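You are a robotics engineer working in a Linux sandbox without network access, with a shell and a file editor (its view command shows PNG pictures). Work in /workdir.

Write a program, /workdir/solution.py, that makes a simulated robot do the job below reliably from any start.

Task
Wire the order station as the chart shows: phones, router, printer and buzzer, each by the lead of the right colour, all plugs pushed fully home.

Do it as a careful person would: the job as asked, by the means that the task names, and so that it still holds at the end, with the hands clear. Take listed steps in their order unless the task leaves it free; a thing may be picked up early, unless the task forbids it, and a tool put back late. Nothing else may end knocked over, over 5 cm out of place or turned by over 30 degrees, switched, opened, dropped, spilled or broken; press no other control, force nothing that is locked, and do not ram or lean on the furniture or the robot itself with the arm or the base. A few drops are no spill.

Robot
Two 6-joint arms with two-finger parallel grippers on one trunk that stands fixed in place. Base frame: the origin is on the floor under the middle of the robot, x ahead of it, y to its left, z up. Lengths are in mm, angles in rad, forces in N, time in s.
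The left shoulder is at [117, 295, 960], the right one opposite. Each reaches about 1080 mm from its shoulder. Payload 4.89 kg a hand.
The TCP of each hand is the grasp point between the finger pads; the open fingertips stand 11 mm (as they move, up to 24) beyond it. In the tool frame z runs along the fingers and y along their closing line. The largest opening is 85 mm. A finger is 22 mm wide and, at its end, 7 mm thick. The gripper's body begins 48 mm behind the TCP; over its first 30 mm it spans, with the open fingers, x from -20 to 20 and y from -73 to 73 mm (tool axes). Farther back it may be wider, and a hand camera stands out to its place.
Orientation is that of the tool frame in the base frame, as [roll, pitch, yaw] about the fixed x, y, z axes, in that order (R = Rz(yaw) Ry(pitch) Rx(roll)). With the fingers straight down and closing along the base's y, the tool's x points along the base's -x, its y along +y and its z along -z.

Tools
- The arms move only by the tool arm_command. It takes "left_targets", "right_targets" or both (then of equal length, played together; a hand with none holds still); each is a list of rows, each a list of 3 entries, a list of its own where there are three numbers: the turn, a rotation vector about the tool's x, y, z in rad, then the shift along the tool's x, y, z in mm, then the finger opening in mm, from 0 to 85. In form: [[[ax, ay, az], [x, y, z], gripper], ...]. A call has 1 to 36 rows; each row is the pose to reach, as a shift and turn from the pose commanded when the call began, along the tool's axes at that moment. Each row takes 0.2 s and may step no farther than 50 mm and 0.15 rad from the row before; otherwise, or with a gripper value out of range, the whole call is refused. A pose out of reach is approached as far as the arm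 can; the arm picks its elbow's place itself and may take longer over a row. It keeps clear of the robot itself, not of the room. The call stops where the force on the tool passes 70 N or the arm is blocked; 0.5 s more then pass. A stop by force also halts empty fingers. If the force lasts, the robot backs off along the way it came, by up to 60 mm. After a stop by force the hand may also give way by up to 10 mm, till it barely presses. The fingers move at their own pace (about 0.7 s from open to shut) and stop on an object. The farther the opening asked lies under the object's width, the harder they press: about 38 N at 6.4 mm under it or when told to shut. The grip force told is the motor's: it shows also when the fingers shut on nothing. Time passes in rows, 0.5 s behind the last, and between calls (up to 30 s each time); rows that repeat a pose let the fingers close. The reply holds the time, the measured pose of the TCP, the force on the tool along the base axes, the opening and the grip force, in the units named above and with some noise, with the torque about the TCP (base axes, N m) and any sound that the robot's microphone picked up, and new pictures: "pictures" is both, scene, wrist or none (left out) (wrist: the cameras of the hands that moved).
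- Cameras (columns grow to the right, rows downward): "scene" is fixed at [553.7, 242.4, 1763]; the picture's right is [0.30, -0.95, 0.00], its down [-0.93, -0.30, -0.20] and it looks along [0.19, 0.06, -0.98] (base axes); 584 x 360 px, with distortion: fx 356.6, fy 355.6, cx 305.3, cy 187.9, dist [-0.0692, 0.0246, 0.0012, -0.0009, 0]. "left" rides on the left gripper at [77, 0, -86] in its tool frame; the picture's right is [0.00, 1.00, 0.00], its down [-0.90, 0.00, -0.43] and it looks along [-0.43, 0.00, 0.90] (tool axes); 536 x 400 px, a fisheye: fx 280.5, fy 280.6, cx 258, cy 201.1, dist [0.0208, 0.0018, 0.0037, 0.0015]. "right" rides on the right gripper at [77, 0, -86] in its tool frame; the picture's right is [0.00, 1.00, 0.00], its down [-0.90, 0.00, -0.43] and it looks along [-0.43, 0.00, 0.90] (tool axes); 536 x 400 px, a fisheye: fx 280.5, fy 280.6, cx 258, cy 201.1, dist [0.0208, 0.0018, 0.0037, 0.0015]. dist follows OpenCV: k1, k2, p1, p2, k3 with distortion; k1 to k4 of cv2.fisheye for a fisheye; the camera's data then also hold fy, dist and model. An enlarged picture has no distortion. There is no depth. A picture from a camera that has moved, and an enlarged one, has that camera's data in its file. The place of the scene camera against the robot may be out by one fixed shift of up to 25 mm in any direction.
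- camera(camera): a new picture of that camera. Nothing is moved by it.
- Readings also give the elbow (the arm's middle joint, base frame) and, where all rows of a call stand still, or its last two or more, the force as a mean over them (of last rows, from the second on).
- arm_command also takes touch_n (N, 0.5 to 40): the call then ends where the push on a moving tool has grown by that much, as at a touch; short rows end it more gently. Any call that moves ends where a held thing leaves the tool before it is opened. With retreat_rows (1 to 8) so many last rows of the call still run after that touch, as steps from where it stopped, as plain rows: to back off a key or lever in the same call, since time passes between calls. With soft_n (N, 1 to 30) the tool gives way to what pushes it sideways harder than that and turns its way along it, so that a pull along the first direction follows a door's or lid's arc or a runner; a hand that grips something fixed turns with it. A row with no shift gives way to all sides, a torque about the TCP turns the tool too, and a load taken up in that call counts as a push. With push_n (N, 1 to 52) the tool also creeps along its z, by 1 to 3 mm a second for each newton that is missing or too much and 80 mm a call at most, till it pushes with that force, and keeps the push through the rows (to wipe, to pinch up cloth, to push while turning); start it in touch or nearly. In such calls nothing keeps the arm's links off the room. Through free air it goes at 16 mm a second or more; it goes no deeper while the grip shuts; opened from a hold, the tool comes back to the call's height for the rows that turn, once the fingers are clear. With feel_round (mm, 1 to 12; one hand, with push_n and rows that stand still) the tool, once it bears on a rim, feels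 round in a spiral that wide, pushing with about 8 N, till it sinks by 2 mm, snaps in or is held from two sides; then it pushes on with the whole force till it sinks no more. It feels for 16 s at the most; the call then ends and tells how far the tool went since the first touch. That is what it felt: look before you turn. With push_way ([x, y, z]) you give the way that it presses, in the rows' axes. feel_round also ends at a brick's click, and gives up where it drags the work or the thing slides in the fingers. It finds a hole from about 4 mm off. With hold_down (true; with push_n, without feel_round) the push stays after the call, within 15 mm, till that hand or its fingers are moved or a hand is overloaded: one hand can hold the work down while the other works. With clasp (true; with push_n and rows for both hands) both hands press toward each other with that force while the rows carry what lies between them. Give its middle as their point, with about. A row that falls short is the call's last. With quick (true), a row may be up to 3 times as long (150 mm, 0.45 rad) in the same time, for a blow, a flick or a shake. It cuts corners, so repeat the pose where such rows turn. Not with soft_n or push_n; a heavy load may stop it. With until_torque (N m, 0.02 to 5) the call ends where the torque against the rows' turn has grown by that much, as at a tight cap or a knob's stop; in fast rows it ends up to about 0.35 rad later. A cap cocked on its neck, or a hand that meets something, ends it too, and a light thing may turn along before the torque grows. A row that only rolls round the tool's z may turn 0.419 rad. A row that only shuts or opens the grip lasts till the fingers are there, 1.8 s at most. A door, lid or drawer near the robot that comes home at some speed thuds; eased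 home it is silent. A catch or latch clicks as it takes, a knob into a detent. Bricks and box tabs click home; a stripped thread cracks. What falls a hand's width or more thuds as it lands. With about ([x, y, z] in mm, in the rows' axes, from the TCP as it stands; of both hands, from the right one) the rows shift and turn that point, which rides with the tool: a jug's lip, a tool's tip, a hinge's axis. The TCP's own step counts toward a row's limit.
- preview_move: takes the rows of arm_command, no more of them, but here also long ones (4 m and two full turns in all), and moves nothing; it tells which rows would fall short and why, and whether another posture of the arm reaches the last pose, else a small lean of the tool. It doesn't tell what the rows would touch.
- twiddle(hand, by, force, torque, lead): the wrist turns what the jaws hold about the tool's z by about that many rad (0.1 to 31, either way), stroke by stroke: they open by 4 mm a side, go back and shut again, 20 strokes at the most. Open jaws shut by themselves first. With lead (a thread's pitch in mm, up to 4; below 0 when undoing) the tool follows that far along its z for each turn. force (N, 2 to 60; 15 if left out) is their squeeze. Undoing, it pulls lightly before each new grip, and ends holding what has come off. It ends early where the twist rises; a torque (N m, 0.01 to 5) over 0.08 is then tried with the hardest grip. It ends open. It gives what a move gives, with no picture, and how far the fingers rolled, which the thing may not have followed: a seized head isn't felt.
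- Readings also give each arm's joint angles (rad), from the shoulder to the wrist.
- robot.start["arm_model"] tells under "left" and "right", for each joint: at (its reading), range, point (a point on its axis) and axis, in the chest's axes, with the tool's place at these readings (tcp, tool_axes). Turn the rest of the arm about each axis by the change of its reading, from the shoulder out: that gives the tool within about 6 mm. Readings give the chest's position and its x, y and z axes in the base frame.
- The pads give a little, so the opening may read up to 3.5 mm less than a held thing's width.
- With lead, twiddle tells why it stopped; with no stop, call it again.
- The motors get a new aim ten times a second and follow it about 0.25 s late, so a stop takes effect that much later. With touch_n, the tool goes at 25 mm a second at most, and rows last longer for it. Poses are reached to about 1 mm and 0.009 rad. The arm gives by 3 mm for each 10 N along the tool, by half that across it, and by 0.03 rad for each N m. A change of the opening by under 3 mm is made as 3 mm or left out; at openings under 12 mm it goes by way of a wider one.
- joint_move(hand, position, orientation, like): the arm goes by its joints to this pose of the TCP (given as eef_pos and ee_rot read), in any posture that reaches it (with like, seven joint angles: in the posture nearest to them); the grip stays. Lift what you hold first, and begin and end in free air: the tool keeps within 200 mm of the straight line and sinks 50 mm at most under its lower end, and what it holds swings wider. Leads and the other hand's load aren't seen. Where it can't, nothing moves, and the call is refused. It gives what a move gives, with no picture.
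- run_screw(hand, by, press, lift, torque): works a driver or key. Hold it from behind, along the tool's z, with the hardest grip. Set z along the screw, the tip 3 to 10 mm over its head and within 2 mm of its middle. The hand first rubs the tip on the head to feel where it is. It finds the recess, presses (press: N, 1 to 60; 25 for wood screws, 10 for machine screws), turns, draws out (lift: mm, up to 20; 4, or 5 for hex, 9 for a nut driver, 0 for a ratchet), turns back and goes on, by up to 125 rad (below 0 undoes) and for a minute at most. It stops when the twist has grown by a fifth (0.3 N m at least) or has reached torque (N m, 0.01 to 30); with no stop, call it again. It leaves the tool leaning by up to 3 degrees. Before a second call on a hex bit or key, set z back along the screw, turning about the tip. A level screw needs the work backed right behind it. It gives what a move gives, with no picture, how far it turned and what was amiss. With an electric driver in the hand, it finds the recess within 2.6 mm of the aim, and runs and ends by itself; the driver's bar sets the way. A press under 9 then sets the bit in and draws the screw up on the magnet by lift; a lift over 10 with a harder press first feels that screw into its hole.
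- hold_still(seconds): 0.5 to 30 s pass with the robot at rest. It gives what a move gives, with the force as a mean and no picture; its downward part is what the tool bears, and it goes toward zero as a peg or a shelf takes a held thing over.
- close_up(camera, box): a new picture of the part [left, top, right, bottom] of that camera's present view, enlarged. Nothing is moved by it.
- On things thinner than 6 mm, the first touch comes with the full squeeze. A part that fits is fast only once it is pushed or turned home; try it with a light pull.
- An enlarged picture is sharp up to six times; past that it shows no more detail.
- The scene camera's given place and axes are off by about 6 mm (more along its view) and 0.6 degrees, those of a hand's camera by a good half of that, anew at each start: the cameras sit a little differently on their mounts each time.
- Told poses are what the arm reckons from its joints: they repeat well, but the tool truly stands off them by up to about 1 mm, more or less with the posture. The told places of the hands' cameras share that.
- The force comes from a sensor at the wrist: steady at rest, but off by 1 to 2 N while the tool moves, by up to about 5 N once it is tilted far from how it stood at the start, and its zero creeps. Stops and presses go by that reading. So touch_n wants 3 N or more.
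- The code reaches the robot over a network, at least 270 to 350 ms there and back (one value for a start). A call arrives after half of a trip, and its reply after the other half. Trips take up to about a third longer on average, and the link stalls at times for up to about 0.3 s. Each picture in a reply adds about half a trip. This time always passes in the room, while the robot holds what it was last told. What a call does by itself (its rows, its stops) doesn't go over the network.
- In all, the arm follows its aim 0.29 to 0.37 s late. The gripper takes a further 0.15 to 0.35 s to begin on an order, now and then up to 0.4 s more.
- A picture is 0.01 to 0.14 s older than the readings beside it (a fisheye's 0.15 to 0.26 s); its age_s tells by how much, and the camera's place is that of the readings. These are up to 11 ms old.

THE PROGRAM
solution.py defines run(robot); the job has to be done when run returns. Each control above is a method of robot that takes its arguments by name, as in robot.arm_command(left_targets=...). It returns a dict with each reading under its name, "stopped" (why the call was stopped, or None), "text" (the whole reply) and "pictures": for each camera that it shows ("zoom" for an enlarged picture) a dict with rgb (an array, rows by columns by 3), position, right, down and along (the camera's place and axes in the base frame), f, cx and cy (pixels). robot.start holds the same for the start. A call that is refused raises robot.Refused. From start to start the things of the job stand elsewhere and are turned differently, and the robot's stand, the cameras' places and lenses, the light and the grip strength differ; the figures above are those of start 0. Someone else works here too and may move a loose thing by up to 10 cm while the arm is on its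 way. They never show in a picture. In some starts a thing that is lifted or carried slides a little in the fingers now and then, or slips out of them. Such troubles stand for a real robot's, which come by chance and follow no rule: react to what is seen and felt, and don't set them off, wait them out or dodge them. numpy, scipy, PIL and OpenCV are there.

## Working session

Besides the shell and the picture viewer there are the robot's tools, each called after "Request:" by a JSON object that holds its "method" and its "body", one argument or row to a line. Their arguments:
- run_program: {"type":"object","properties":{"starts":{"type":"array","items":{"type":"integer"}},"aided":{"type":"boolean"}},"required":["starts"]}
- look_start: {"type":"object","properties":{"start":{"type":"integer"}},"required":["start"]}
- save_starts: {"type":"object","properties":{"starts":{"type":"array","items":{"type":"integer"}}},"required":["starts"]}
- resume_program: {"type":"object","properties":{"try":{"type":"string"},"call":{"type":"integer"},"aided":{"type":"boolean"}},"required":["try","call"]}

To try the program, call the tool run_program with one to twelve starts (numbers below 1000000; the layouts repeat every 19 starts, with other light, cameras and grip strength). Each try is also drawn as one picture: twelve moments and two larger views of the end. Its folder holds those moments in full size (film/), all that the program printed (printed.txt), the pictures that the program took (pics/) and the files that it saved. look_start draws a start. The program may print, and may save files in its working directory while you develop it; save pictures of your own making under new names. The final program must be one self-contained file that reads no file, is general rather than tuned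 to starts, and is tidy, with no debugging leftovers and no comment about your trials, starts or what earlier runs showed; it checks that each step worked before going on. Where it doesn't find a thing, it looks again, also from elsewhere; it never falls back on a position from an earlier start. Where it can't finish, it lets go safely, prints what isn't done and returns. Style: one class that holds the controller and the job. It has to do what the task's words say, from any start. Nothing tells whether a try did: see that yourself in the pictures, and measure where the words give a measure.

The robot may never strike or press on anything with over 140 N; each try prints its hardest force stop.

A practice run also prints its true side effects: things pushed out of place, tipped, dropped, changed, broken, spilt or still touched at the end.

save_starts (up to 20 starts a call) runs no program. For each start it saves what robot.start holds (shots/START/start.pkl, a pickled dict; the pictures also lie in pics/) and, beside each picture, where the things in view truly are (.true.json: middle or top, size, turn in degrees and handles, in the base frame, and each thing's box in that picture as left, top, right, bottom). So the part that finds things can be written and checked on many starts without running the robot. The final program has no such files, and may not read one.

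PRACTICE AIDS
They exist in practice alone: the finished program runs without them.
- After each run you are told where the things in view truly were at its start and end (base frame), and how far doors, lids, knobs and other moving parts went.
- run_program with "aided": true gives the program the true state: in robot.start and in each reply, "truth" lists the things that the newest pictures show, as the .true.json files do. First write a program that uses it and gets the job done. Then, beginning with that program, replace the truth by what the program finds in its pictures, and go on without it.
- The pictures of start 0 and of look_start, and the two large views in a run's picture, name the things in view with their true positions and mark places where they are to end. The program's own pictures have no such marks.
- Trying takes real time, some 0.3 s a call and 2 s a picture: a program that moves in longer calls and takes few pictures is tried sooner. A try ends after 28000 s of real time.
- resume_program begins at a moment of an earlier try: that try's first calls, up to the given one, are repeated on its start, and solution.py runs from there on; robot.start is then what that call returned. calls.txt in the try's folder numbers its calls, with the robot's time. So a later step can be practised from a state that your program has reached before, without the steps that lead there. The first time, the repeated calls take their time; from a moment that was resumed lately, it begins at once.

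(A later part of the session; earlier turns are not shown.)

```bash
cd /workdir && cat src/c_plugs* src/d_maps*; cat mk.sh dev.py res.py e2.py e4.py lg2.py; ls runs | tail -40
```

```text
def tool_axes(pose):
    """The tool's axes for a pose [x, y, z, yaw, lean, tilt]."""
    return rot("ZXY", [pose[3], pose[4], -pose[5]]) @ np.diag([-1.0, 1.0, -1.0])


def hand_pieces(opening):
    """The corners of the hand's convex pieces, in the tool's axes from between the fingertips."""
    g, back = opening / 2, 7.0 * max(opening / 55 - 30 / 55, 0) ** 2
    # Each piece by its lower and its upper end: half its width, y from and to, height over the fingertips.
    finger = [((11, g, g + 7.5, 0), (11, g, g + 7.5, 37.5)), ((8, g + 7, g + 8, 6), (8, g + 7, g + 14, 16)),
              ((8, g + 7, g + 14, 16), (11, g + 7, g + 16, 38)), ((19.5, g + 4, g + 18, 36), (19.5, g + 4, g + 31, 46)),
              ((19.5, g + 4, g + 31, 46), (19.5, 10, max(65, g + 32), 85)),
              ((19.5, 10, max(65, g + 32), 85), (19.5, 0, max(62, g + 32), 112)), ((38, 0, 42, 98), (45, 0, 45, 190))]
    pieces = [[(x, side * y, -h - back * (h < 50)) for w, y0, y1, h in ends for x in (-w, w) for y in (y0, y1)]
              for ends in finger for side in (-1, 1)]
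    return np.array(pieces + [list(itertools.product((52, 102), (-25, 25), (-100, -145)))], float)


def hand_points(opening):
    """Points along the edges of the hand's pieces."""
    pieces = hand_pieces(opening)
    pairs = [(i, i | bit) for i in range(8) for bit in (1, 2, 4) if not i & bit]
    return np.concatenate([np.linspace(piece[i], piece[j], 2 + int(np.linalg.norm(piece[i] - piece[j]) / 9))
                           for piece in pieces for i, j in pairs])


def clearance(points, boxes):
    """The least distance between points and boxes; zero or less where they overlap."""
    boxes = np.array(boxes, float)
    near = boxes[((boxes[:, 0] < points.max(0) + 30) & (boxes[:, 1] > points.min(0) - 30)).all(1)]
    gaps = np.maximum(near[:, :1] - points, points - near[:, 1:])
    return (np.linalg.norm(np.maximum(gaps, 0), axis=-1) + np.minimum(gaps.max(-1), 0)).min(initial=30.0)


def hand_mask(view):
    """The pixels that the camera's own fingers cover."""
    mask = np.zeros(view["rgb"].shape[:2], np.uint8)
    for piece in view["pose"][:3] + hand_pieces(view["opening"])[:10] @ tool_axes(view["pose"]).T:
        cv2.fillConvexPoly(mask, cv2.convexHull(np.rint(project(view, piece)).astype(np.int32)), 1)
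    return mask


def in_sight(view, points, pixels):
    """Which points neither a device nor a finger hides, given the pixels at which they should show."""
    way = points - view["position"] + 1e-9
    seen = sample(view["fingers"], pixels, 1, smooth=False) == 0
    for box in DEVICES:
        a, b = ((corner - view["position"]) / way for corner in box)
        enter, leave = np.minimum(a, b).max(-1), np.maximum(a, b).min(-1)
        seen &= (enter > leave) | (enter > 0.995) | (leave < 0)
    return seen


@dataclass
class Plug:
    """A plug: the middle of its housing, and axes along its pin, across it and up."""
    colour: str
    kind: str
    place: np.ndarray
    axes: np.ndarray
    on_side: bool = False
    fit: float = 0.0

    @property
    def size(self):
        """The housing's width and height as it lies."""
        return (KINDS[self.kind]["w"], KINDS[self.kind]["h"])[::-1 if self.on_side else 1]

    @property
    def angles(self):
        """Yaw, roll and pitch, like a hand's yaw, lean and tilt."""
        return Rotation.from_matrix(self.axes).as_euler("ZXY") * [1, 1, -1]

    @property
    def tip(self):
        return self.place + self.axes[:, 0] * (HOUSING / 2 + KINDS[self.kind]["pin"][0])

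    def shifted(self, by):
        """The plug shifted along and turned about its own axes."""
        return replace(self, place=self.place + self.axes @ by[:3],
                       axes=self.axes @ Rotation.from_rotvec(by[3:]).as_matrix())

    def parts(self):
        """Points that span the housing, the boot, the pin and the start of the cable, in the plug's axes."""
        def rod(*ends):
            turn = np.arange(16) * np.pi / 8
            return np.array([(x, r * np.cos(a), r * np.sin(a)) for x, r in ends for a in turn])

        eighth = np.array([way for way in itertools.product(range(5), repeat=3) if sum(way) == 4], float)
        eighth = EDGE * eighth / np.linalg.norm(eighth, axis=1, keepdims=True)
        signs = grid(*[(-1, 1)] * 3).reshape(-1, 1, 3)
        housing = (signs * (np.array([HOUSING, *self.size]) / 2 - EDGE + eighth)).reshape(-1, 3)
        length, *across = KINDS[self.kind]["pin"]
        w, h = np.array(across[::-1] if self.on_side else across) / 2
        end = HOUSING / 2
        pin = rod((end, w), (end + length, w)) if KINDS[self.kind]["round"] else \
            grid((end, end + length), (-w, w), h).reshape(-1, 3)   # its top alone: the flanks mirror the counter
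        return housing, rod((-end, 3.9), (-end - BOOT, 2.8)), pin, rod((1 - end - BOOT, 2.2), (-end - BOOT - 8, 2.6))


def seated_plug(colour, name):
    """A plug as it sits when it is home."""
    return Plug(colour, SOCKETS[name][0], socket_place(name) - [HOUSING / 2, 0, 0], np.eye(3))


def outline(view, plug):
    """Points of the plug's outline in a view: where on the plug, the way out in the picture, which part."""
    parts = plug.parts()
    pixels = [project(view, plug.place + part @ plug.axes.T).astype(np.float32) for part in parts]
    hulls = [cv2.convexHull(p, returnPoints=False)[:, 0] for p in pixels]
    per_mm = view["f"] / np.linalg.norm(plug.place - view["position"])
    from_behind = (view["position"] - plug.place) @ plug.axes[:, 0] < HOUSING / 2
    found = []
    for k in range(3):
        ring = np.r_[hulls[k], hulls[k][:1]]
        sides = np.diff(pixels[k][ring], axis=0)
        run = np.r_[0, np.cumsum(np.linalg.norm(sides, axis=1))]
        for at in np.arange(0.3, run[-1], 0.7 * per_mm):
            i = np.searchsorted(run, at) - 1
            share = (at - run[i]) / (run[i + 1] - run[i])
            pixel = (pixels[k][ring[i]] + share * sides[i]).tolist()
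            others = [j for j in range(4) if j != k and not (k == 0 and j == 2 and from_behind)]
            if all(cv2.pointPolygonTest(pixels[j][hulls[j]], pixel, True) < -0.4 * per_mm for j in others):
                found.append([*(parts[k][ring[i]] * (1 - share) + parts[k][ring[i + 1]] * share),
                              *(sides[i, ::-1] * [1, -1] / (run[i + 1] - run[i])), k])
    found = np.array(found)
    return found[:, :3], found[:, 3:5], found[:, 5], per_mm


def edges_near(view, plug, search):
    """Pairs the outline's points with the edges that the picture shows within search of them."""
    points, normals, part, per_mm = outline(view, plug)
    places = plug.place + points @ plug.axes.T
    pixels = project(view, places)
    seen = in_sight(view, places[:, None], (pixels + 1.2 * per_mm * normals)[:, None])[:, 0]
    if KINDS[plug.kind]["round"]:   # a round pin's flanks mirror the counter, so only its end counts
        ahead = project(view, plug.tip) - project(view, plug.place)
        seen &= (part != 2) | (normals @ ahead > 0.9 * np.linalg.norm(ahead))
    step, span = 0.1, 7
    offsets = np.arange(-round(search / step) - span, round(search / step) + span + 1) * step
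    lines = pixels[:, None] + normals[:, None] * offsets[:, None] * per_mm
    labels = sample(view["paints"], lines, OTHER, smooth=False)
    inside = np.where(part[:, None] == 2, labels != TABLE, labels == PAINT[plug.colour]).astype(np.float32)
    drop = cv2.filter2D(inside, -1, np.sign(np.arange(span, -span - 1, -1.0))[None] / span, borderType=cv2.BORDER_REPLICATE)
    best = (drop - 0.15 * abs(offsets) / search)[:, span:-span].argmax(1) + span
    change = (np.gradient(np.sqrt(sample(view["rgb"].astype(np.float32), lines) + 8), axis=1) ** 2).sum(2)
    weight = change * np.exp(-0.5 * ((offsets - offsets[best, None]) / (1.5 / per_mm + 0.1)) ** 2) + 1e-12
    shift = (weight @ offsets) / weight.sum(1)
    clear = seen & (drop[np.arange(len(best)), best] > 0.6)
    return (points[clear], normals[clear], (pixels + normals * shift[:, None] * per_mm)[clear], per_mm,
            np.where(part[clear] == 2, 0.5, 1.0), np.where(part[seen] == 2, 0.5, 1.0).sum())


def fit_plug(views, guess, spread, search=3.0):
    """The plug moved from a guess, whose errors spread as given, until its outline fits the views."""
    by, spread = np.zeros(6), np.array(spread, float)
    for reach in (search, search * 0.7, max(search * 0.4, 0.9), 0.9, 0.7):
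        pairs = [(view, *edges_near(view, guess.shifted(by), reach)) for view in views]

        def misses(x):
            plug = guess.shifted(x)
            return np.concatenate([((project(view, plug.place + points @ plug.axes.T) - edges) * normals).sum(1) / per_mm
                                   for view, points, normals, edges, per_mm, _, _ in pairs])

        worth = np.concatenate([pair[5] for pair in pairs])
        for _ in range(4):
            miss = misses(by)
            slope = np.stack([(misses(by + 1e-4 * unit) - miss) / 1e-4 for unit in np.eye(6)], 1)
            weight = worth / (1 + (miss / (0.35 * reach)) ** 2) ** 2 / 0.35 ** 2
            by -= np.linalg.solve(slope.T @ (slope * weight[:, None]) + np.diag(spread ** -2),
                                  slope.T @ (miss * weight) + by / spread ** 2)
    agreement = worth @ np.exp(-0.5 * (misses(by) / 0.35) ** 2) / max(sum(pair[6] for pair in pairs), 20)
    return replace(guess.shifted(by), fit=agreement - 0.004 * ((by / spread) ** 2).sum())


def plan_view(view, xs, ys, height):
    """The paints that a view shows on a level plane, OTHER where it is hidden, and where it is in sight."""
    points = grid(xs, ys, height)[:, :, 0]
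    pixels = project(view, points)
    seen = in_sight(view, points, pixels)
    return np.where(seen, sample(view["paints"], pixels, OTHER, smooth=False), OTHER), seen


def spot_plugs(view, colour, middle, radius):
    """Rough places of the plugs of one colour that lie on the counter within radius of a point."""
    xs, ys = (np.arange(-radius - 30, radius + 30.5) + v for v in middle[:2])
    labels, _ = plan_view(view, xs, ys, 6.0)
    paint = (labels == PAINT[colour]).astype(np.float32)
    solid = cv2.blur(paint, (7, 7)) > 0.85
    solid &= cv2.blur((labels == TABLE).astype(np.float32), (45, 45)) > 0.25
    solid[(xs > 0)[:, None] & (ys > -405) & (ys < 366)] = False
    cells, found = np.argwhere(solid[30:-30, 30:-30]) + 30, []
    if not len(cells):
        return found
    window = grid(*[np.arange(-30, 31)] * 2)
    patches = np.lib.stride_tricks.sliding_window_view(paint, (61, 61))[cells[:, 0] - 30, cells[:, 1] - 30]
    yaws, patterns = np.arange(0, 2 * np.pi, np.pi / 18), []
    for yaw in yaws:
        along, across = np.moveaxis(window @ rot("z", yaw)[:2, :2], -1, 0)
        across = abs(across)
        zones = [(1.0, (abs(along) < 13) & (across < 5)), (0.35, (abs(along + 21) < 7) & (across < 2.2)),
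                 (-0.6, (abs(along) < 14) & (abs(across - 13) < 2)), (-0.4, (abs(abs(along) - 20) < 4) & (abs(across - 7.5) < 2.5)),
                 (-0.2, (abs(along - 22) < 6) & (across < 3))]
        patterns.append(sum(weight * zone / zone.sum() for weight, zone in zones).ravel())
    scores = patches.reshape(len(cells), -1) @ np.array(patterns, np.float32).T
    while scores.max() > 0.75 and len(found) < 4:
        cell, turn = np.unravel_index(scores.argmax(), scores.shape)
        near = np.linalg.norm(cells - cells[cell], axis=1)
        top = (scores[:, turn] > scores.max() - 0.03) & (near < 6)
        i, j = cells[top].mean(0)
        found.append((np.array([xs[0] + i, ys[0] + j]), yaws[turn]))
        offset = (cells - [i, j]) @ rot("z", yaws[turn])[:2, :2]
        scores[(abs(offset[:, 0]) < 24) & (abs(offset[:, 1]) < 10)] = 0
    return found


LYING = (3.0, 3.0, 0.5, 0.04, 0.04, 0.15)   # how far a plug on the counter may be from a first guess


def read_plug(views, colour, kinds, spot, yaw):
    """The best fitting plug at a rough place, of any of the kinds, flat or on its side."""
    tries = []
    for kind in kinds:
        for on_side in (False, True)[:1 if KINDS[kind]["round"] else 2]:
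            for turn in (0, np.pi):
                plug = Plug(colour, kind, np.zeros(3), rot("z", yaw + turn), on_side)
                plug.place = np.array([*spot, plug.size[1] / 2])
                plug = fit_plug(views, plug, LYING)
                tries.append(replace(plug, fit=plug.fit - 0.04 * on_side))
    return max(tries, key=lambda plug: plug.fit)


def place_lying(view, plug):
    """A plug's exact place in a close view: flat on the counter, unless the view shows it propped up."""
    free = fit_plug([view], plug, (1.8, 2.5, 3.0, 0.15, 0.1, 0.1), 4.0)
    _, roll, pitch = free.angles
    if free.place[2] - free.size[1] / 2 > 2.2 or abs(roll) > 0.14 or abs(pitch) > 0.12:
        return free
    flat = replace(plug, place=np.r_[free.place[:2], free.size[1] / 2], axes=rot("z", free.angles[0]))
    return fit_plug([view], flat, (3, 3, 0.25, 0.03, 0.02, 0.1))


def free_counter(view, middle, radius, but=None):
    """A function that tells how far points round a middle lie from all that isn't bare counter, but for one plug."""
    xs, ys = (np.arange(-radius, radius + 0.5, 2.0) + v for v in middle[:2])
    bare = plan_view(view, xs, ys, 3.0)[0] == TABLE
    if but is not None:
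        own = (grid(xs, ys, 0)[:, :, 0] - but.place) @ rot("z", but.angles[0])
        bare |= (abs(own[..., 0] + 10) < 42) & (abs(own[..., 1]) < but.size[0] / 2 + 4)
    bare = cv2.morphologyEx(bare.astype(np.uint8), cv2.MORPH_OPEN, np.ones((2, 2), np.uint8))
    free = 2.0 * cv2.distanceTransform(np.pad(bare, 1), cv2.DIST_L2, 3)[1:-1, 1:-1]
    return lambda points: sample(free, (points[None, :, 1::-1] - [ys[0], xs[0]]) / 2)[0]


def free_spots(view, wish, radius):
    """Places on the counter round a wished one, those with most bare counter about them first."""
    steps = np.arange(-radius, radius + 0.5, 4.0)
    places = wish * [1, 1, 0] + grid(steps, steps, 0).reshape(-1, 3)
    away = np.linalg.norm((places - wish)[:, :2], axis=1)
    cost = away / 12 - np.minimum(free_counter(view, wish, radius + 50)(places), 32)
    fair = (away < radius) & (abs(places[:, 0] + 132) < 48)
    return places[fair][np.argsort(cost[fair])]


def better_spots(view, plug):
    """Places to slide a plug to, the best first: near, not backward, and with bare counter there and on the way."""
    free, ahead = free_counter(view, plug.place, 140, plug), heading(plug.angles[0])
    shifts = grid(*[np.arange(-100, 101, 5.0)] * 2, 0).reshape(-1, 3)
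    length, places = np.linalg.norm(shifts, axis=1), plug.place + shifts
    there = np.mean([np.maximum(plug.size[0] / 2 + 16 - free(places + k * ahead), 0) for k in (-14, 0, 14)], 0)
    way = np.mean([np.maximum(plug.size[0] / 2 + 3 - free(plug.place + k * shifts), 0) for k in (0.2, 0.4, 0.6, 0.8)], 0)
    cost = length / 30 + np.maximum(-shifts @ ahead, 0) / 20 + there / 4 + way / 2 \
        + np.maximum(abs(places[:, 0] + 112) - 40, 0) / 25
    fair = (length > 17) & (length < 101) & (places[:, 0] > -185)
    return places[fair][np.argsort(cost[fair])]


def paint_along(view, colour, points):
    """For each row of points, the share that shows a lead's colour."""
    return sample(cv2.blur((view["paints"] == PAINT[colour]).astype(np.float32), (3, 3)), project(view, points)).mean(1)


def trace(view, plug):
    """The course of the cable behind a plug as it shows on the counter: rows of x, y and yaw, 5 mm apart."""
    path = [np.r_[(plug.place - (HOUSING / 2 + BOOT) * plug.axes[:, 0])[:2], plug.angles[0] + np.pi]]
    kinks, bends = grid(np.linspace(-0.4, 0.4, 9), np.linspace(-0.04, 0.04, 9)).reshape(-1, 2).T
    while len(path) < 36:
        yaws = path[-1][2] + kinks[:, None] + bends[:, None] * np.arange(0, 30, 2.5)
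        points = [*path[-1][:2], CABLE / 2] + 2.5 * np.cumsum(np.stack([np.cos(yaws), np.sin(yaws), 0 * yaws], -1), 1)
        score = paint_along(view, plug.colour, points) - 0.3 * abs(kinks) - 2 * abs(bends)
        if score.max() < 0.2:
            break
        path.append(np.r_[points[score.argmax(), 1, :2], yaws[score.argmax(), 2]])


def crowding(views, plug):
    """A function that tells which share of the fingers' way down beside a plug leads may take up."""
    along, out, levels = np.arange(-56, 56.5, 2), np.arange(2, 14, 1.5), np.arange(2.0, 48, 4)
    across = np.r_[out + plug.size[0] / 2, -out - plug.size[0] / 2]
    points = (plug.place * [1, 1, 0] + grid(along, across, levels) @ rot("z", plug.angles[0]).T).reshape(len(along), -1, 3)
    bare, shown = np.zeros(points.shape[:-1], bool), np.zeros(points.shape[:-1], bool)
    for view in views:
        pixels = project(view, points)
        seen = in_sight(view, points, pixels)
        bare |= seen & (sample(view["paints"], pixels, OTHER, smooth=False) == TABLE)
        shown |= seen
    taken = (shown & ~bare).reshape(len(along), len(across), len(levels))

    def share(shift, play, low, high=50):
        part = taken[abs(along - shift) <= 12.5][:, np.tile(out < play + 9, 2)]
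        return part[..., (levels > low) & (levels < high)].any(2).mean()

    return share
cat src/a_head.py src/b_holes.py src/c_plugs.py src/d_*.py src/e_class.py src/f_*.py > lib.py
cat lib.py dev.py > solution.py


import os, pickle, time, builtins
np.set_printoptions(suppress=True, linewidth=200)
LOG = open('log.txt', 'w')
def note(*w):
    builtins.print(*w, file=LOG, flush=True)
def say(p):
    return f"{p.kind}{' SIDE' if p.on_side else ''} {p.place.round(1)} {np.degrees(p.angles).round(0)} {p.fit:.2f}"
class Dev(Wiring):
    n = 0
    def look(self, middle, radius):
        v = super().look(middle, radius)
        Dev.n += 1
        keep = {k: x for k, x in v.items() if k not in ('raw', 'paints', 'fingers', 'rgb')}
        keep['jpg'] = cv2.imencode('.jpg', v['rgb'][..., ::-1], [cv2.IMWRITE_JPEG_QUALITY, 97, cv2.IMWRITE_JPEG_SAMPLING_FACTOR, cv2.IMWRITE_JPEG_SAMPLING_FACTOR_444])[1]
        state = dict(seated=set(self.seated), station=self.station, mount_error=self.mount_error, arm=self.arm, offset=getattr(self, 'offset', 0), lens={h: {k: x for k, x in l.items() if k != 'rgb'} for h, l in self.lens.items()})
        with open(f'v{Dev.n:03d}.pkl', 'wb') as f: pickle.dump(dict(keep, hand=self.hand, middle=middle, radius=radius, time=self.reply['time_s'], **state), f)
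        LOG.write(f'[{Dev.n}]')
        return v

def run(robot):
    t0 = time.time(); w = Dev(robot); left = None
    try: left = w.run()
    except Exception:
        import traceback; note(traceback.format_exc()); print(traceback.format_exc()[-600:])
    note('END', left, w.reply['time_s'], 'real', round(time.time() - t0), 'cpu', round(time.process_time()))
    print('missing', left, 'real', round(time.time() - t0))
"""res.py RUN VIEW exp.py : builds solution.py that resumes just after that view, with the state of then."""
import sys,pickle,types,base64,subprocess,re
subprocess.run(['sh','mk.sh'])
from viz import *
def state(run,n):
    s=int(run.split('start')[1].split('_')[0]); v=pickle.load(open(f'runs/{run}/v{n:03d}.pkl','rb'))
    if 'lens' in v: lens,arm=v['lens'],v['arm']
    else:
        w=Wiring(types.SimpleNamespace(start=pickle.load(open(f'shots/{s}/start.pkl','rb')))); lens,arm=w.lens,w.arm
    lens={h:{k:x for k,x in l.items() if k!='rgb'} for h,l in lens.items()}
    calls=[l.split()[0] for l in open(f'runs/{run}/calls.txt') if 'close_up' in l]
    off=v.get('offset',0)
    return dict(lens=lens,arm=arm,station=v['station'],mount_error=v['mount_error'],seated=v['seated'],hand=v['hand'],offset=off+n),calls[off+n-1]
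def plain(x):
    if isinstance(x,dict): return '{'+','.join(f'{k!r}:{plain(v)}' for k,v in x.items())+'}'
    if isinstance(x,np.ndarray): return f'np.array({x.tolist()!r})'
    if isinstance(x,np.generic): return repr(x.item())
    return repr(x)
args=sys.argv[2:]; states=[]
for run,n in zip(args[::2],args[1::2]):
    st,call=state(run,int(n)); t=pickle.load(open(f'runs/{run}/v{int(n):03d}.pkl','rb'))['time']; print(run,'call',call,'time',t); states.append((t,st))
open('solution.py','a').write('\nSTATES=['+','.join(f'({t},{plain(s)})' for t,s in states)+']\n'+'''
def run(robot):
    w=Dev.__new__(Dev); w.robot=robot; w.hands=("left","right"); w.reply=robot.hold_still(seconds=0.5)
    w.__dict__.update(min(STATES,key=lambda s:abs(s[0]+1.2-w.reply['time_s']))[1])
    for l in w.lens.values(): l['rgb']=np.zeros((400,536,3),np.uint8)
    w.aim={h:w.reading(h) for h in w.hands}; w.opening={h:(0.0 if w.reply[h+'_finger_force']>15 else w.reply[h+'_opening'].__round__()) for h in w.hands}
    w.opening={h:min(o,85) for h,o in w.opening.items()}
    w.sightings={w.hand:{}}; w.loose=[]; w.views=[]; w.failed=[]; w.moved=dict.fromkeys(CHART,0); w.told=1
    t0=time.time()
    try: experiment(w)
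    except Exception:
        import traceback; note(traceback.format_exc()); print(traceback.format_exc()[-600:])
    note('END',sorted(set(SOCKETS)-w.seated),w.reply['time_s'],'real',round(time.time()-t0))
'''+open(sys.argv[1]).read())
def experiment(w):
    todo=[c for c in CHART if not w.seated.issuperset(CHART[c])]
    w.opening[w.hand]=85
    for c in todo[:1]: w.wire(c)
    w.overview(SOCKETS[CHART[c][0]][1]+80)
PUSH=[5,4]
def experiment(w):
    for colour,y,trials in (('pink',40,((5,4),(9,4))),('green',350,((5,2),(3,4))),('blue',-280,((5,8),(14,4)))):
        view,plugs=w.overview(y)
        rough=max((p for p in plugs if p.colour==colour),key=lambda p:p.place[0])
        for t in trials:
            PUSH[:]=t
            plug,views=w.inspect(rough,view)
            w.slide_aside(plug,views,better_spots(view,plug))
            view,plugs=w.overview(y)
            rough=min((p for p in plugs if p.colour==colour and p.kind==plug.kind),key=lambda p:np.linalg.norm(p.place-plug.place-[-5,30,0]))
            note('RESULT',t,plug.place.round(),say(rough))
"""lg2.py RUN [from-view] [to-view]: one line per step, plain successes shortened"""
import sys,re,subprocess
run=sys.argv[1]; a=int(sys.argv[2]) if len(sys.argv)>2 else 0; b=int(sys.argv[3]) if len(sys.argv)>3 else 9999
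t=open(f'runs/{run}/log.txt').read()
t=re.sub(r"np\.float64|array|[()',]","",t); t=re.sub(r" +"," ",t).replace('[ ','[').replace(' ]',']')
def rnd(s): return re.sub(r'-?\d+\.\d*',lambda m:str(round(float(m[0]))),s)
def plugs(s): return ' '.join(f"{k}{'S' if sd else ''}({rnd(p).replace(' ',',')};{rnd(an).split()[0]}°{f[1:]})" for k,sd,p,an,f in re.findall(r'(usb-a|usb-c|lan|jack|barrel)( SIDE)? \[(.*?)\] \[(.*?)\] (-?\d\.\d+)',s))
n=0; out=''
for l in t.split('\n'):
    m=re.match(r'((?:\[\d+\])*)(.*)',l)
    if m[1]: n=int(re.findall(r'\d+',m[1])[-1])
    l=m[2].strip(); w=l.split()
    if not w or not a<=n<=b: continue
    if w[0] in 'white blue black pink yellow green'.split(): out+=f'\n{n} {w[0][:3]} {plugs(l)}'
    elif w[0]=='seen' and float(w[-1])<0.6: out+=' seen:'+plugs(l)
    elif w[0]=='grasp': out+=' G'+('' if w[2]!='None' else 'L')+(re.search(r'(\d+\.\d+) (left|right)',l)[1] if re.search('left|right',l) else '-')
    elif w[0]=='hover' and (float(w[-1])<0.7): out+=' hov:'+plugs(l)
    elif w[0]=='down' and w[1]=='True': out+=' STOP'+rnd(' '.join(w[2:5]))
    elif w[0]=='grip': out+=' g' if abs(float(w[1])-float(w[2]))<0.8 and abs(float(w[-1][:-1]))<9 else f' GRIP{w[1]}/{w[2]}f{rnd(w[-1][:-1])}'
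    elif w[0]=='held':
        mv=[float(x) for x in re.findall(r'-?\d+\.\d*',l.split('moved')[1])]; f=float(l.split('moved')[0].split()[-1])
        if max(map(abs,mv[:3]))>2 or max(map(abs,mv[3:]))>5 or f<0.5: out+=f' held{f}'+rnd(l.split('moved')[1]).replace(' ',',')
    elif w[0]=='press':
        if w[1]=='24': out+=' OK' if w[3]=='True' else ' NO'+w[4]+']'
        elif w[3]=='True': out+=' click2'
    elif w[0]=='slide': out+=f" slide({w[1]},{w[2]})>{rnd(w[4])[1:]},{rnd(w[5])}"+('' if 'True' in l else ' MISS')+(' z'+w[-1][:-1] if abs(float(w[-1][:-1]))>2 else '')
    elif w[0]=='cable': out+=f' cable{rnd(w[1])}c{w[2]}'
    elif w[0]=='pinch': out+=' p'+w[1]
    elif w[0]=='draw' and 'True' in l: out+=' drawstop'
    elif w[0]=='lay': out+=' lay'+rnd(' '.join(w[1:3]))+']'
    elif w[0] in('in','secure'): out+=' '+(w[3] if w[0]=='in' else 'sec')+':'+plugs(l)
    elif w[0] in('high','hoist','regrip'): out+=' '+w[0]
    elif w[0]=='unplug': out+=' unplug'+w[1]
    elif w[0]=='review': out+=f'\n{n} review '+' '.join(f'{k}:{x},{y}/{f}' for k,x,y,f in re.findall(r'(\w+ \w+(?: V)?) \[(\S+) (\S+)\] (-?[\d.]+)',l) if float(f)<0.4 or float(x)<-1 or abs(float(y))>1.5)
    elif w[0] in('SHORT','END','STOPPED','Traceback'): out+='\n'+l[:150]
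print(out)
002_start0
003_start0
004_start0
005_start0
007_start0
007_start16
007_start20
007_start36
008_start10
008_start11
008_start12
008_start3
009_start0
009_start1
009_start11
009_start18
009_start3
009_start4
009_start6
009_start7
010_start4
011_start0
012_start6
013_start6
014_start4
015_start19
015_start21
015_start23
015_start24
015_start27
015_start28
015_start31
015_start32
015_start33
015_start34
015_start37
015_start55
016_start4
```

```bash
cd /workdir && for s in 19 21 23 27 28 31; do echo "== $s"; python3 lg2.py 015_start$s; done
```

```text
== 19

11 whi jack(-135,-224,6;82°.94) jack(-179,-218,5;82°.93) G0.6 G0.0 g OK
16 whi jack(-180,-218,5;71°.93) G0.85 G0.01 g OK
21 blu lan(-83,-242,6;77°.89) lan(-40,-251,6;78°.88) G0.85 G0.0 g OK
26 blu lan(-26,-246,6;23°.80) G1.34 G0.97 g OK
31 bla barrel(-47,84,6;91°.80) barrel(-92,86,6;86°.65) G0.9 hov:barrel(-48,83,6;91°.66) G0.6 g OK
36 bla barrel(-92,86,6;87°.66) G1.1 G0.0 g OK
41 pin usb-a(-77,6,5;105°.88) usb-c(-118,-24,4;100°.86) G1.09 G0.11 g OK
46 pin usb-a(-75,66,5;120°.81) G2.39 slide(6,0.1)>-105,77 z2.4
48 pin usb-a(-78,74,5;113°.76) G2.04 G1.33 g OK
53 yel usb-c(-166,277,4;76°.92) usb-a(-124,267,5;77°.87) G0.68 G0.0 g high OK
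58 yel usb-c(-174,279,4;80°.91) G1.09 G0.16 g OK
63 gre usb-c(-60,275,4;114°.82) usb-a(-20,293,5;114°.81) G- slide(6,0.1)>-70,333
65 gre usb-c(-60,275,4;114°.83) usb-a(-23,297,5;111°.81) G- slide(6,0.1)>-73,337
67 gre usb-c(-60,275,4;114°.82) usb-a(-34,301,5;112°.81) G2.1 G1.67 g high OK
72 gre usb-c(-71,326,4;97°.80) G0.85 G0.23 g OK
79 review router 12 V:1.2,-0.2/0.33 pink phone:0.0,0.0/0.0
80 pin usb-c(-53,181,4;26°.90) G0.24 G0.11 g OK
87 review router 12 V:1.1,0.5/0.33
END [] 675.7 real 1297 cpu 45
== 21

14 whi jack(-138,-226,5;80°.71) jack(-232,565,6;-90°.45) G0.98 G0.33 g OK
19 whi jack(-195,588,6;-1°.44) G- GL-
21 whi jack(-230,348,6;-90°.46) seen:jack(-233,352,6;96°.27) regrip unplugFalse hoist high held0.45,[0,-2,-1],[0,2,2] OK
27 whi jack(-163,-68,6;89°.90) G6.68 slide(6,0.1)>-153,-52
29 whi jack(-231,346,6;-90°.44) seen:jack(-232,347,6;95°.19)
34 whi jack(-150,-64,6;93°.75) G9.1 slide(6,0.1)>-144,1
36 whi jack(-230,199,6;90°.51) seen:jack(-232,199,6;-95°.18) regrip unplugFalse hoist high OK
41 whi jack(-230,565,6;-91°.46) G- GL15.2 hov:jack(-230,564,6;-92°.23)
45 whi jack(-107,-18,6;88°.55) seen:jack(-108,-16,6;89°.54) G2.95 slide(6,0.1)>-93,-6 z2.2
47 whi jack(-106,-15,6;-93°.52) G5.08 GL4.72 GL3.12 g lay[-91 14]
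50 whi jack(-91,7,6;88°.60) G1.26 G0.37 g OK
55 blu lan(-77,-235,6;59°.88) lan(-42,-259,6;57°.87) G0.52 G0.0 g OK
60 blu lan(-41,-258,6;50°.90) G- slide(6,0.1)>-66,-238
62 blu lan(-34,-250,6;46°.86) G- slide(6,0.1)>-59,-224
64 blu lan(-36,-246,6;47°.87) G- cable94c1.5 p2.2
67 blu lan(-71,-359,6;-86°.80) G1.59 G0.49 g OK
72 bla barrel(-174,-30,6;72°.80) barrel(-129,-46,6;69°.74) G2.72 slide(6,0.1)>-144,-35
74 bla barrel(-132,-42,6;73°.83) barrel(-174,-30,6;72°.83) G6.64 slide(6,0.1)>-142,-27
76 bla barrel(-134,-32,6;72°.85) barrel(-174,-30,6;72°.80) G5.22 cable39c0.6 p2.9
79 bla barrel(-174,-30,6;72°.83) barrel(-137,-13,6;84°.81) G6.51 GL6.49 GL5.07 g lay[-137 8]
82 bla barrel(-174,-30,6;72°.82) barrel(-138,6,6;84°.80) G5.07 G3.43 g OK
87 bla barrel(-174,-30,6;60°.83) G0.0 G0.0 g held0.47,[1,-2,0],[0,2,0] OK
92 pin usb-a(-55,85,5;77°.86) usb-c(-98,95,4;75°.83) G1.1 G0.09 g OK
97 pin usb-a(-52,88,5;30°.88) G0.07 G0.0 g OK
102 yel usb-c(-100,446,4;69°.89) usb-a(-59,430,5;69°.86) G0.0 G0.0 g high OK
107 yel usb-c(-115,344,4;80°.84) G1.09 G0.1 g OK
112 gre usb-c(-5,389,4;118°.81) usb-a(34,409,5;118°.79) G1.27 G0.83 g high OK
117 gre usb-c(-60,366,4;101°.75) G1.19 G0.24 g OK
124 review buzzer BELL:1.0,-1.5/0.39 router 12 V:1.6,-0.8/0.34
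END [] 1096.1 real 1929 cpu 132
== 23

11 whi jack(-177,-262,6;80°.93) jack(-134,-270,6;80°.91) G0.66 G0.64 g OK
16 whi jack(-178,-261,6;72°.93) blue:lan(-44,-292,6;68°.88) slide(6,0.1)>-74,-217
19 whi jack(-178,-261,5;72°.93) blue:lan(-45,-275,6;69°.87) slide(6,0.1)>-70,-220
22 whi jack(-178,-261,5;72°.94) G0.0 G0.02 g OK
27 blu lan(-46,-261,6;71°.89) lan(-85,-276,6;68°.87) G12.61 cable59c0.9 p2.9 drawstop
30 blu lan(-45,-260,6;76°.85) lan(-109,-350,6;-101°.62) G- GL- slide(6,0.1)>-75,-240
32 blu lan(-48,-256,6;80°.88) lan(-109,-350,6;-101°.63) G- slide(6,0.1)>-73,-241
34 blu lan(-52,-252,6;82°.90) lan(-109,-350,6;-103°.60) G4.08 G3.57 GRIP16.1/15.0f0 held0.77,[-1,2,0],[0,6,-1] NO[7.7] OK
40 blu lan(-184,-239,6;-72°.52) G0.02 G0.04 g OK
45 bla barrel(-159,60,6;68°.75) barrel(-118,44,6;68°.74) G0.0 G0.0 g OK
50 bla barrel(-159,60,6;67°.74) G0.0 G0.0 g OK
55 pin usb-a(-35,32,5;83°.88) usb-c(-78,37,4;82°.86) G0.24 G0.09 g OK
60 pin usb-a(-30,38,5;7°.89) G0.0 G0.0 g OK
65 yel usb-c(-178,278,5;62°.91) usb-a(-139,257,5;62°.86) sec:usb-c(-178,278,5;62°.91) slide(6,0.1)>-152,318
67 yel usb-c(-174,282,5;62°.90) usb-a(-139,258,5;62°.87) sec:usb-c(-174,282,5;62°.90) slide(6,0.1)>-154,317
69 yel usb-c(-173,284,5;62°.91) usb-a(-139,257,5;62°.88) G0.02 G0.0 g high OK
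74 yel usb-c(-164,287,5;88°.90) G0.24 G0.09 g OK
79 gre usb-c(-88,355,4;129°.88) usb-a(-54,383,5;129°.84) G0.1 G0.0 g high OK
84 gre usb-c(-141,374,4;93°.90) G0.38 G0.15 g OK
91 review router 12 V:1.3,0.1/0.32
END [] 748.1 real 1366 cpu 61
== 27

11 whi jack(-172,-290,6;111°.86) jack(-144,-266,6;113°.85) G0.67 G0.68 g held0.38,[0,1,0],[0,0,0] OK
16 whi jack(-165,-305,6;113°.91) G0.66 G0.02 g OK
21 blu lan(-48,-248,6;91°.86) lan(-92,-246,6;86°.86) G0.85 G0.0 g OK
26 blu lan(-47,-245,6;73°.86) G4.9 slide(6,0.1)>-72,-235
28 blu lan(-46,-244,6;72°.87) G4.91 slide(6,0.1)>-71,-234
30 blu lan(-46,-244,6;71°.87) G4.74 cable94c1.5 p2.7
33 blu lan(-33,-359,6;-65°.65) slide(-11,0.3)>-88,-389 MISS z-2.7
35 blu lanS(-33,-358,8;-64°.61) G- GL12.51 GL10.54 g lay[-86 -389] regrip unplugFalse hoist high OK
43 blu lan(-118,139,6;47°.79) G0.0 G0.02 g OK
48 bla barrel(-188,87,6;76°.71) barrel(-145,78,6;76°.69) G0.0 G0.0 g held0.38,[0,2,-1],[0,5,-1] OK
53 bla barrel(-189,88,6;74°.71) pink:usb-a(-67,-30,5;69°.76) slide(6,0.1)>-72,-9
56 bla barrel(-189,88,6;74°.64) G0.0 G0.0 g OK
61 pin usb-c(-108,-14,4;68°.85) usb-a(-67,-15,5;72°.79) G0.24 G0.08 g OK
66 pin usb-a(-38,0,5;-10°.74) G0.0 G0.0 g OK
71 yel usb-c(-156,414,5;74°.87) usb-a(-113,402,5;74°.80) G0.0 G0.0 g high OK
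76 yel usb-c(-157,341,4;89°.87) G0.37 G0.09 g OK
81 gre usb-a(-8,370,5;75°.78) usb-c(-52,379,4;75°.72) G- slide(0,0.25)>-59,436
83 gre usb-a(-8,373,5;74°.77) usb-c(-52,379,4;76°.72) G- slide(0,0.25)>-59,438
85 gre usb-a(-9,373,5;74°.75) usb-c(-52,379,4;75°.72) G- cable189c3.6 p2.7
88 gre usb-a(-105,396,5;115°.82) usb-cS(-60,282,6;63°.75) G0.24 G0.0 g high OK
93 gre usb-c(-50,272,4;56°.70) G- slide(6,0.1)>-70,292
95 gre usb-c(-53,275,4;56°.73) G1.38 G1.37 g OK
102 review buzzer BELL:1.6,-1.3/0.36 router 12 V:1.9,-0.8/0.3
END [] 867.9 real 1634 cpu 67
== 28

11 whi jack(-189,-205,6;86°.90) jack(-145,-209,6;85°.88) G1.45 G0.98 g OK
16 whi jack(-191,-206,5;75°.92) blue:lan(-44,-294,6;74°.85) slide(6,0.1)>-74,-228
19 whi jack(-191,-206,5;75°.94) blue:lan(-48,-276,6;74°.87) slide(6,0.1)>-74,-231
22 whi jack(-191,-206,5;75°.92) G0.0 G0.01 g OK
27 blu lan(-54,-258,6;78°.87) lan(-86,-282,6;74°.82) G2.6 G2.12 STOP[4 6 3]
30 blu lan(-55,-258,6;79°.88) lan(-88,-281,6;66°.76) G3.78 cable49c0.8 p2.8
33 blu lan(-55,-257,6;80°.89) lan(-108,-266,6;105°.86) G0.0 G0.0 g OK
38 blu lan(-27,-238,6;30°.85) G1.44 G1.64 g OK
43 bla barrel(-168,-30,6;67°.82) barrel(-128,-47,6;68°.63) G4.69 slide(6,0.1)>-108,-37
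45 bla barrel(-124,-46,6;66°.80) barrel(-168,-30,6;67°.79) G3.78 slide(6,0.1)>-109,-35
47 bla barrel(-120,-43,6;65°.80) barrel(-168,-30,6;67°.77) G4.04 cable64c1.0 p2.8
50 bla barrel(-91,-37,6;49°.67) barrel(-114,-2,6;43°.66) G2.11 G1.89 g OK
55 bla barrel(-109,-10,6;49°.68) G2.47 slide(6,0.1)>-99,-24
57 bla barrel(-103,-17,6;49°.56) G0.7 G0.7 g OK
62 pin usb-a(-53,56,5;75°.82) usb-c(-95,69,4;71°.77) G0.37 G0.07 g OK
67 pin usb-a(-51,60,5;22°.87) G0.0 G0.0 g OK
72 yel usb-c(-133,417,4;84°.89) usb-a(-90,412,5;84°.88) G0.0 G0.0 g high OK
77 yel usb-c(-141,344,4;85°.88) G0.5 G0.08 g OK
82 gre usb-a(4,387,5;80°.82) usb-cS(-41,395,6;81°.73) G- slide(6,0.1)>-47,453
84 gre usb-a(-2,404,5;80°.78) usb-cS(-40,395,6;80°.71) G0.35 G0.24 g high OK
89 gre usb-cS(-54,368,6;65°.72) G0.76 G0.24 g OK
96 review router 12 V:1.2,-0.5/0.33
END [] 781.5 real 1449 cpu 63
== 31

11 whi jack(-172,-218,6;89°.92) jack(-128,-201,6;89°.88) G1.29 G0.59 g OK
16 whi jack(-170,-254,5;65°.88) G0.39 G0.02 g OK
21 blu lan(-75,-244,6;68°.88) lan(-45,-240,6;67°.87) G1.35 G1.35 g OK
26 blu lan(-25,-226,6;34°.80) G1.11 G1.52 g OK
31 bla barrel(-117,99,6;73°.71) barrel(-75,87,6;73°.63) G0.0 G0.0 g OK
36 bla barrel(-123,81,6;59°.77) G0.0 G0.0 g OK
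41 pin usb-a(-76,-25,5;73°.76) usb-c(-126,-24,4;66°.69) G0.46 G0.08 g OK
46 pin usb-a(-51,-10,5;9°.71) G0.0 G0.18 g OK
51 yel usb-c(-174,396,5;101°.86) usb-a(-130,404,5;107°.85) G0.0 G0.0 g high OK
56 yel usb-c(-217,349,4;83°.83) G12.74 slide(6,0.1)>-153,349
58 yel usb-c(-211,348,4;79°.89) G3.74 slide(6,0.1)>-156,348
60 yel usb-c(-190,346,4;67°.89) G0.24 G0.09 g OK
65 gre usb-a(-74,294,5;70°.72) usb-c(-97,266,4;91°.67) G0.72 G0.35 g high OK
70 gre usb-c(-180,117,4;-169°.45) seen:usb-c(-180,122,4;-150°.42)
78 gre  regrip unplugFalse hoist high OK
81 gre usb-c(-109,253,5;128°.72) G1.38 G0.61 g OK
88 review router 12 V:1.8,-0.0/0.33 charger 3:-0.3,1.6/0.79 charger 2:0.9,2.1/0.8 yellow phone:-9.6,0.1/0.05
89 yel usb-c(-98,235,5;-160°.53) seen:usb-c(-100,235,5;-159°.52) G- cable39c1.0 p2.4
92 yel usb-c(-113,221,5;-151°.55) G- cable39c0.4 p2.0
95 yel usb-c(-94,209,5;-128°.75) G0.49 G0.0 g held0.74,[2,1,0],[0,1,0] OK
102 review router 12 V:1.8,-0.0/0.36 charger 3:-0.6,1.6/0.79 charger 2:0.7,2.6/0.76 green phone:1.3,-3.5/0.64
END [] 799.9 real 1623 cpu 59
```

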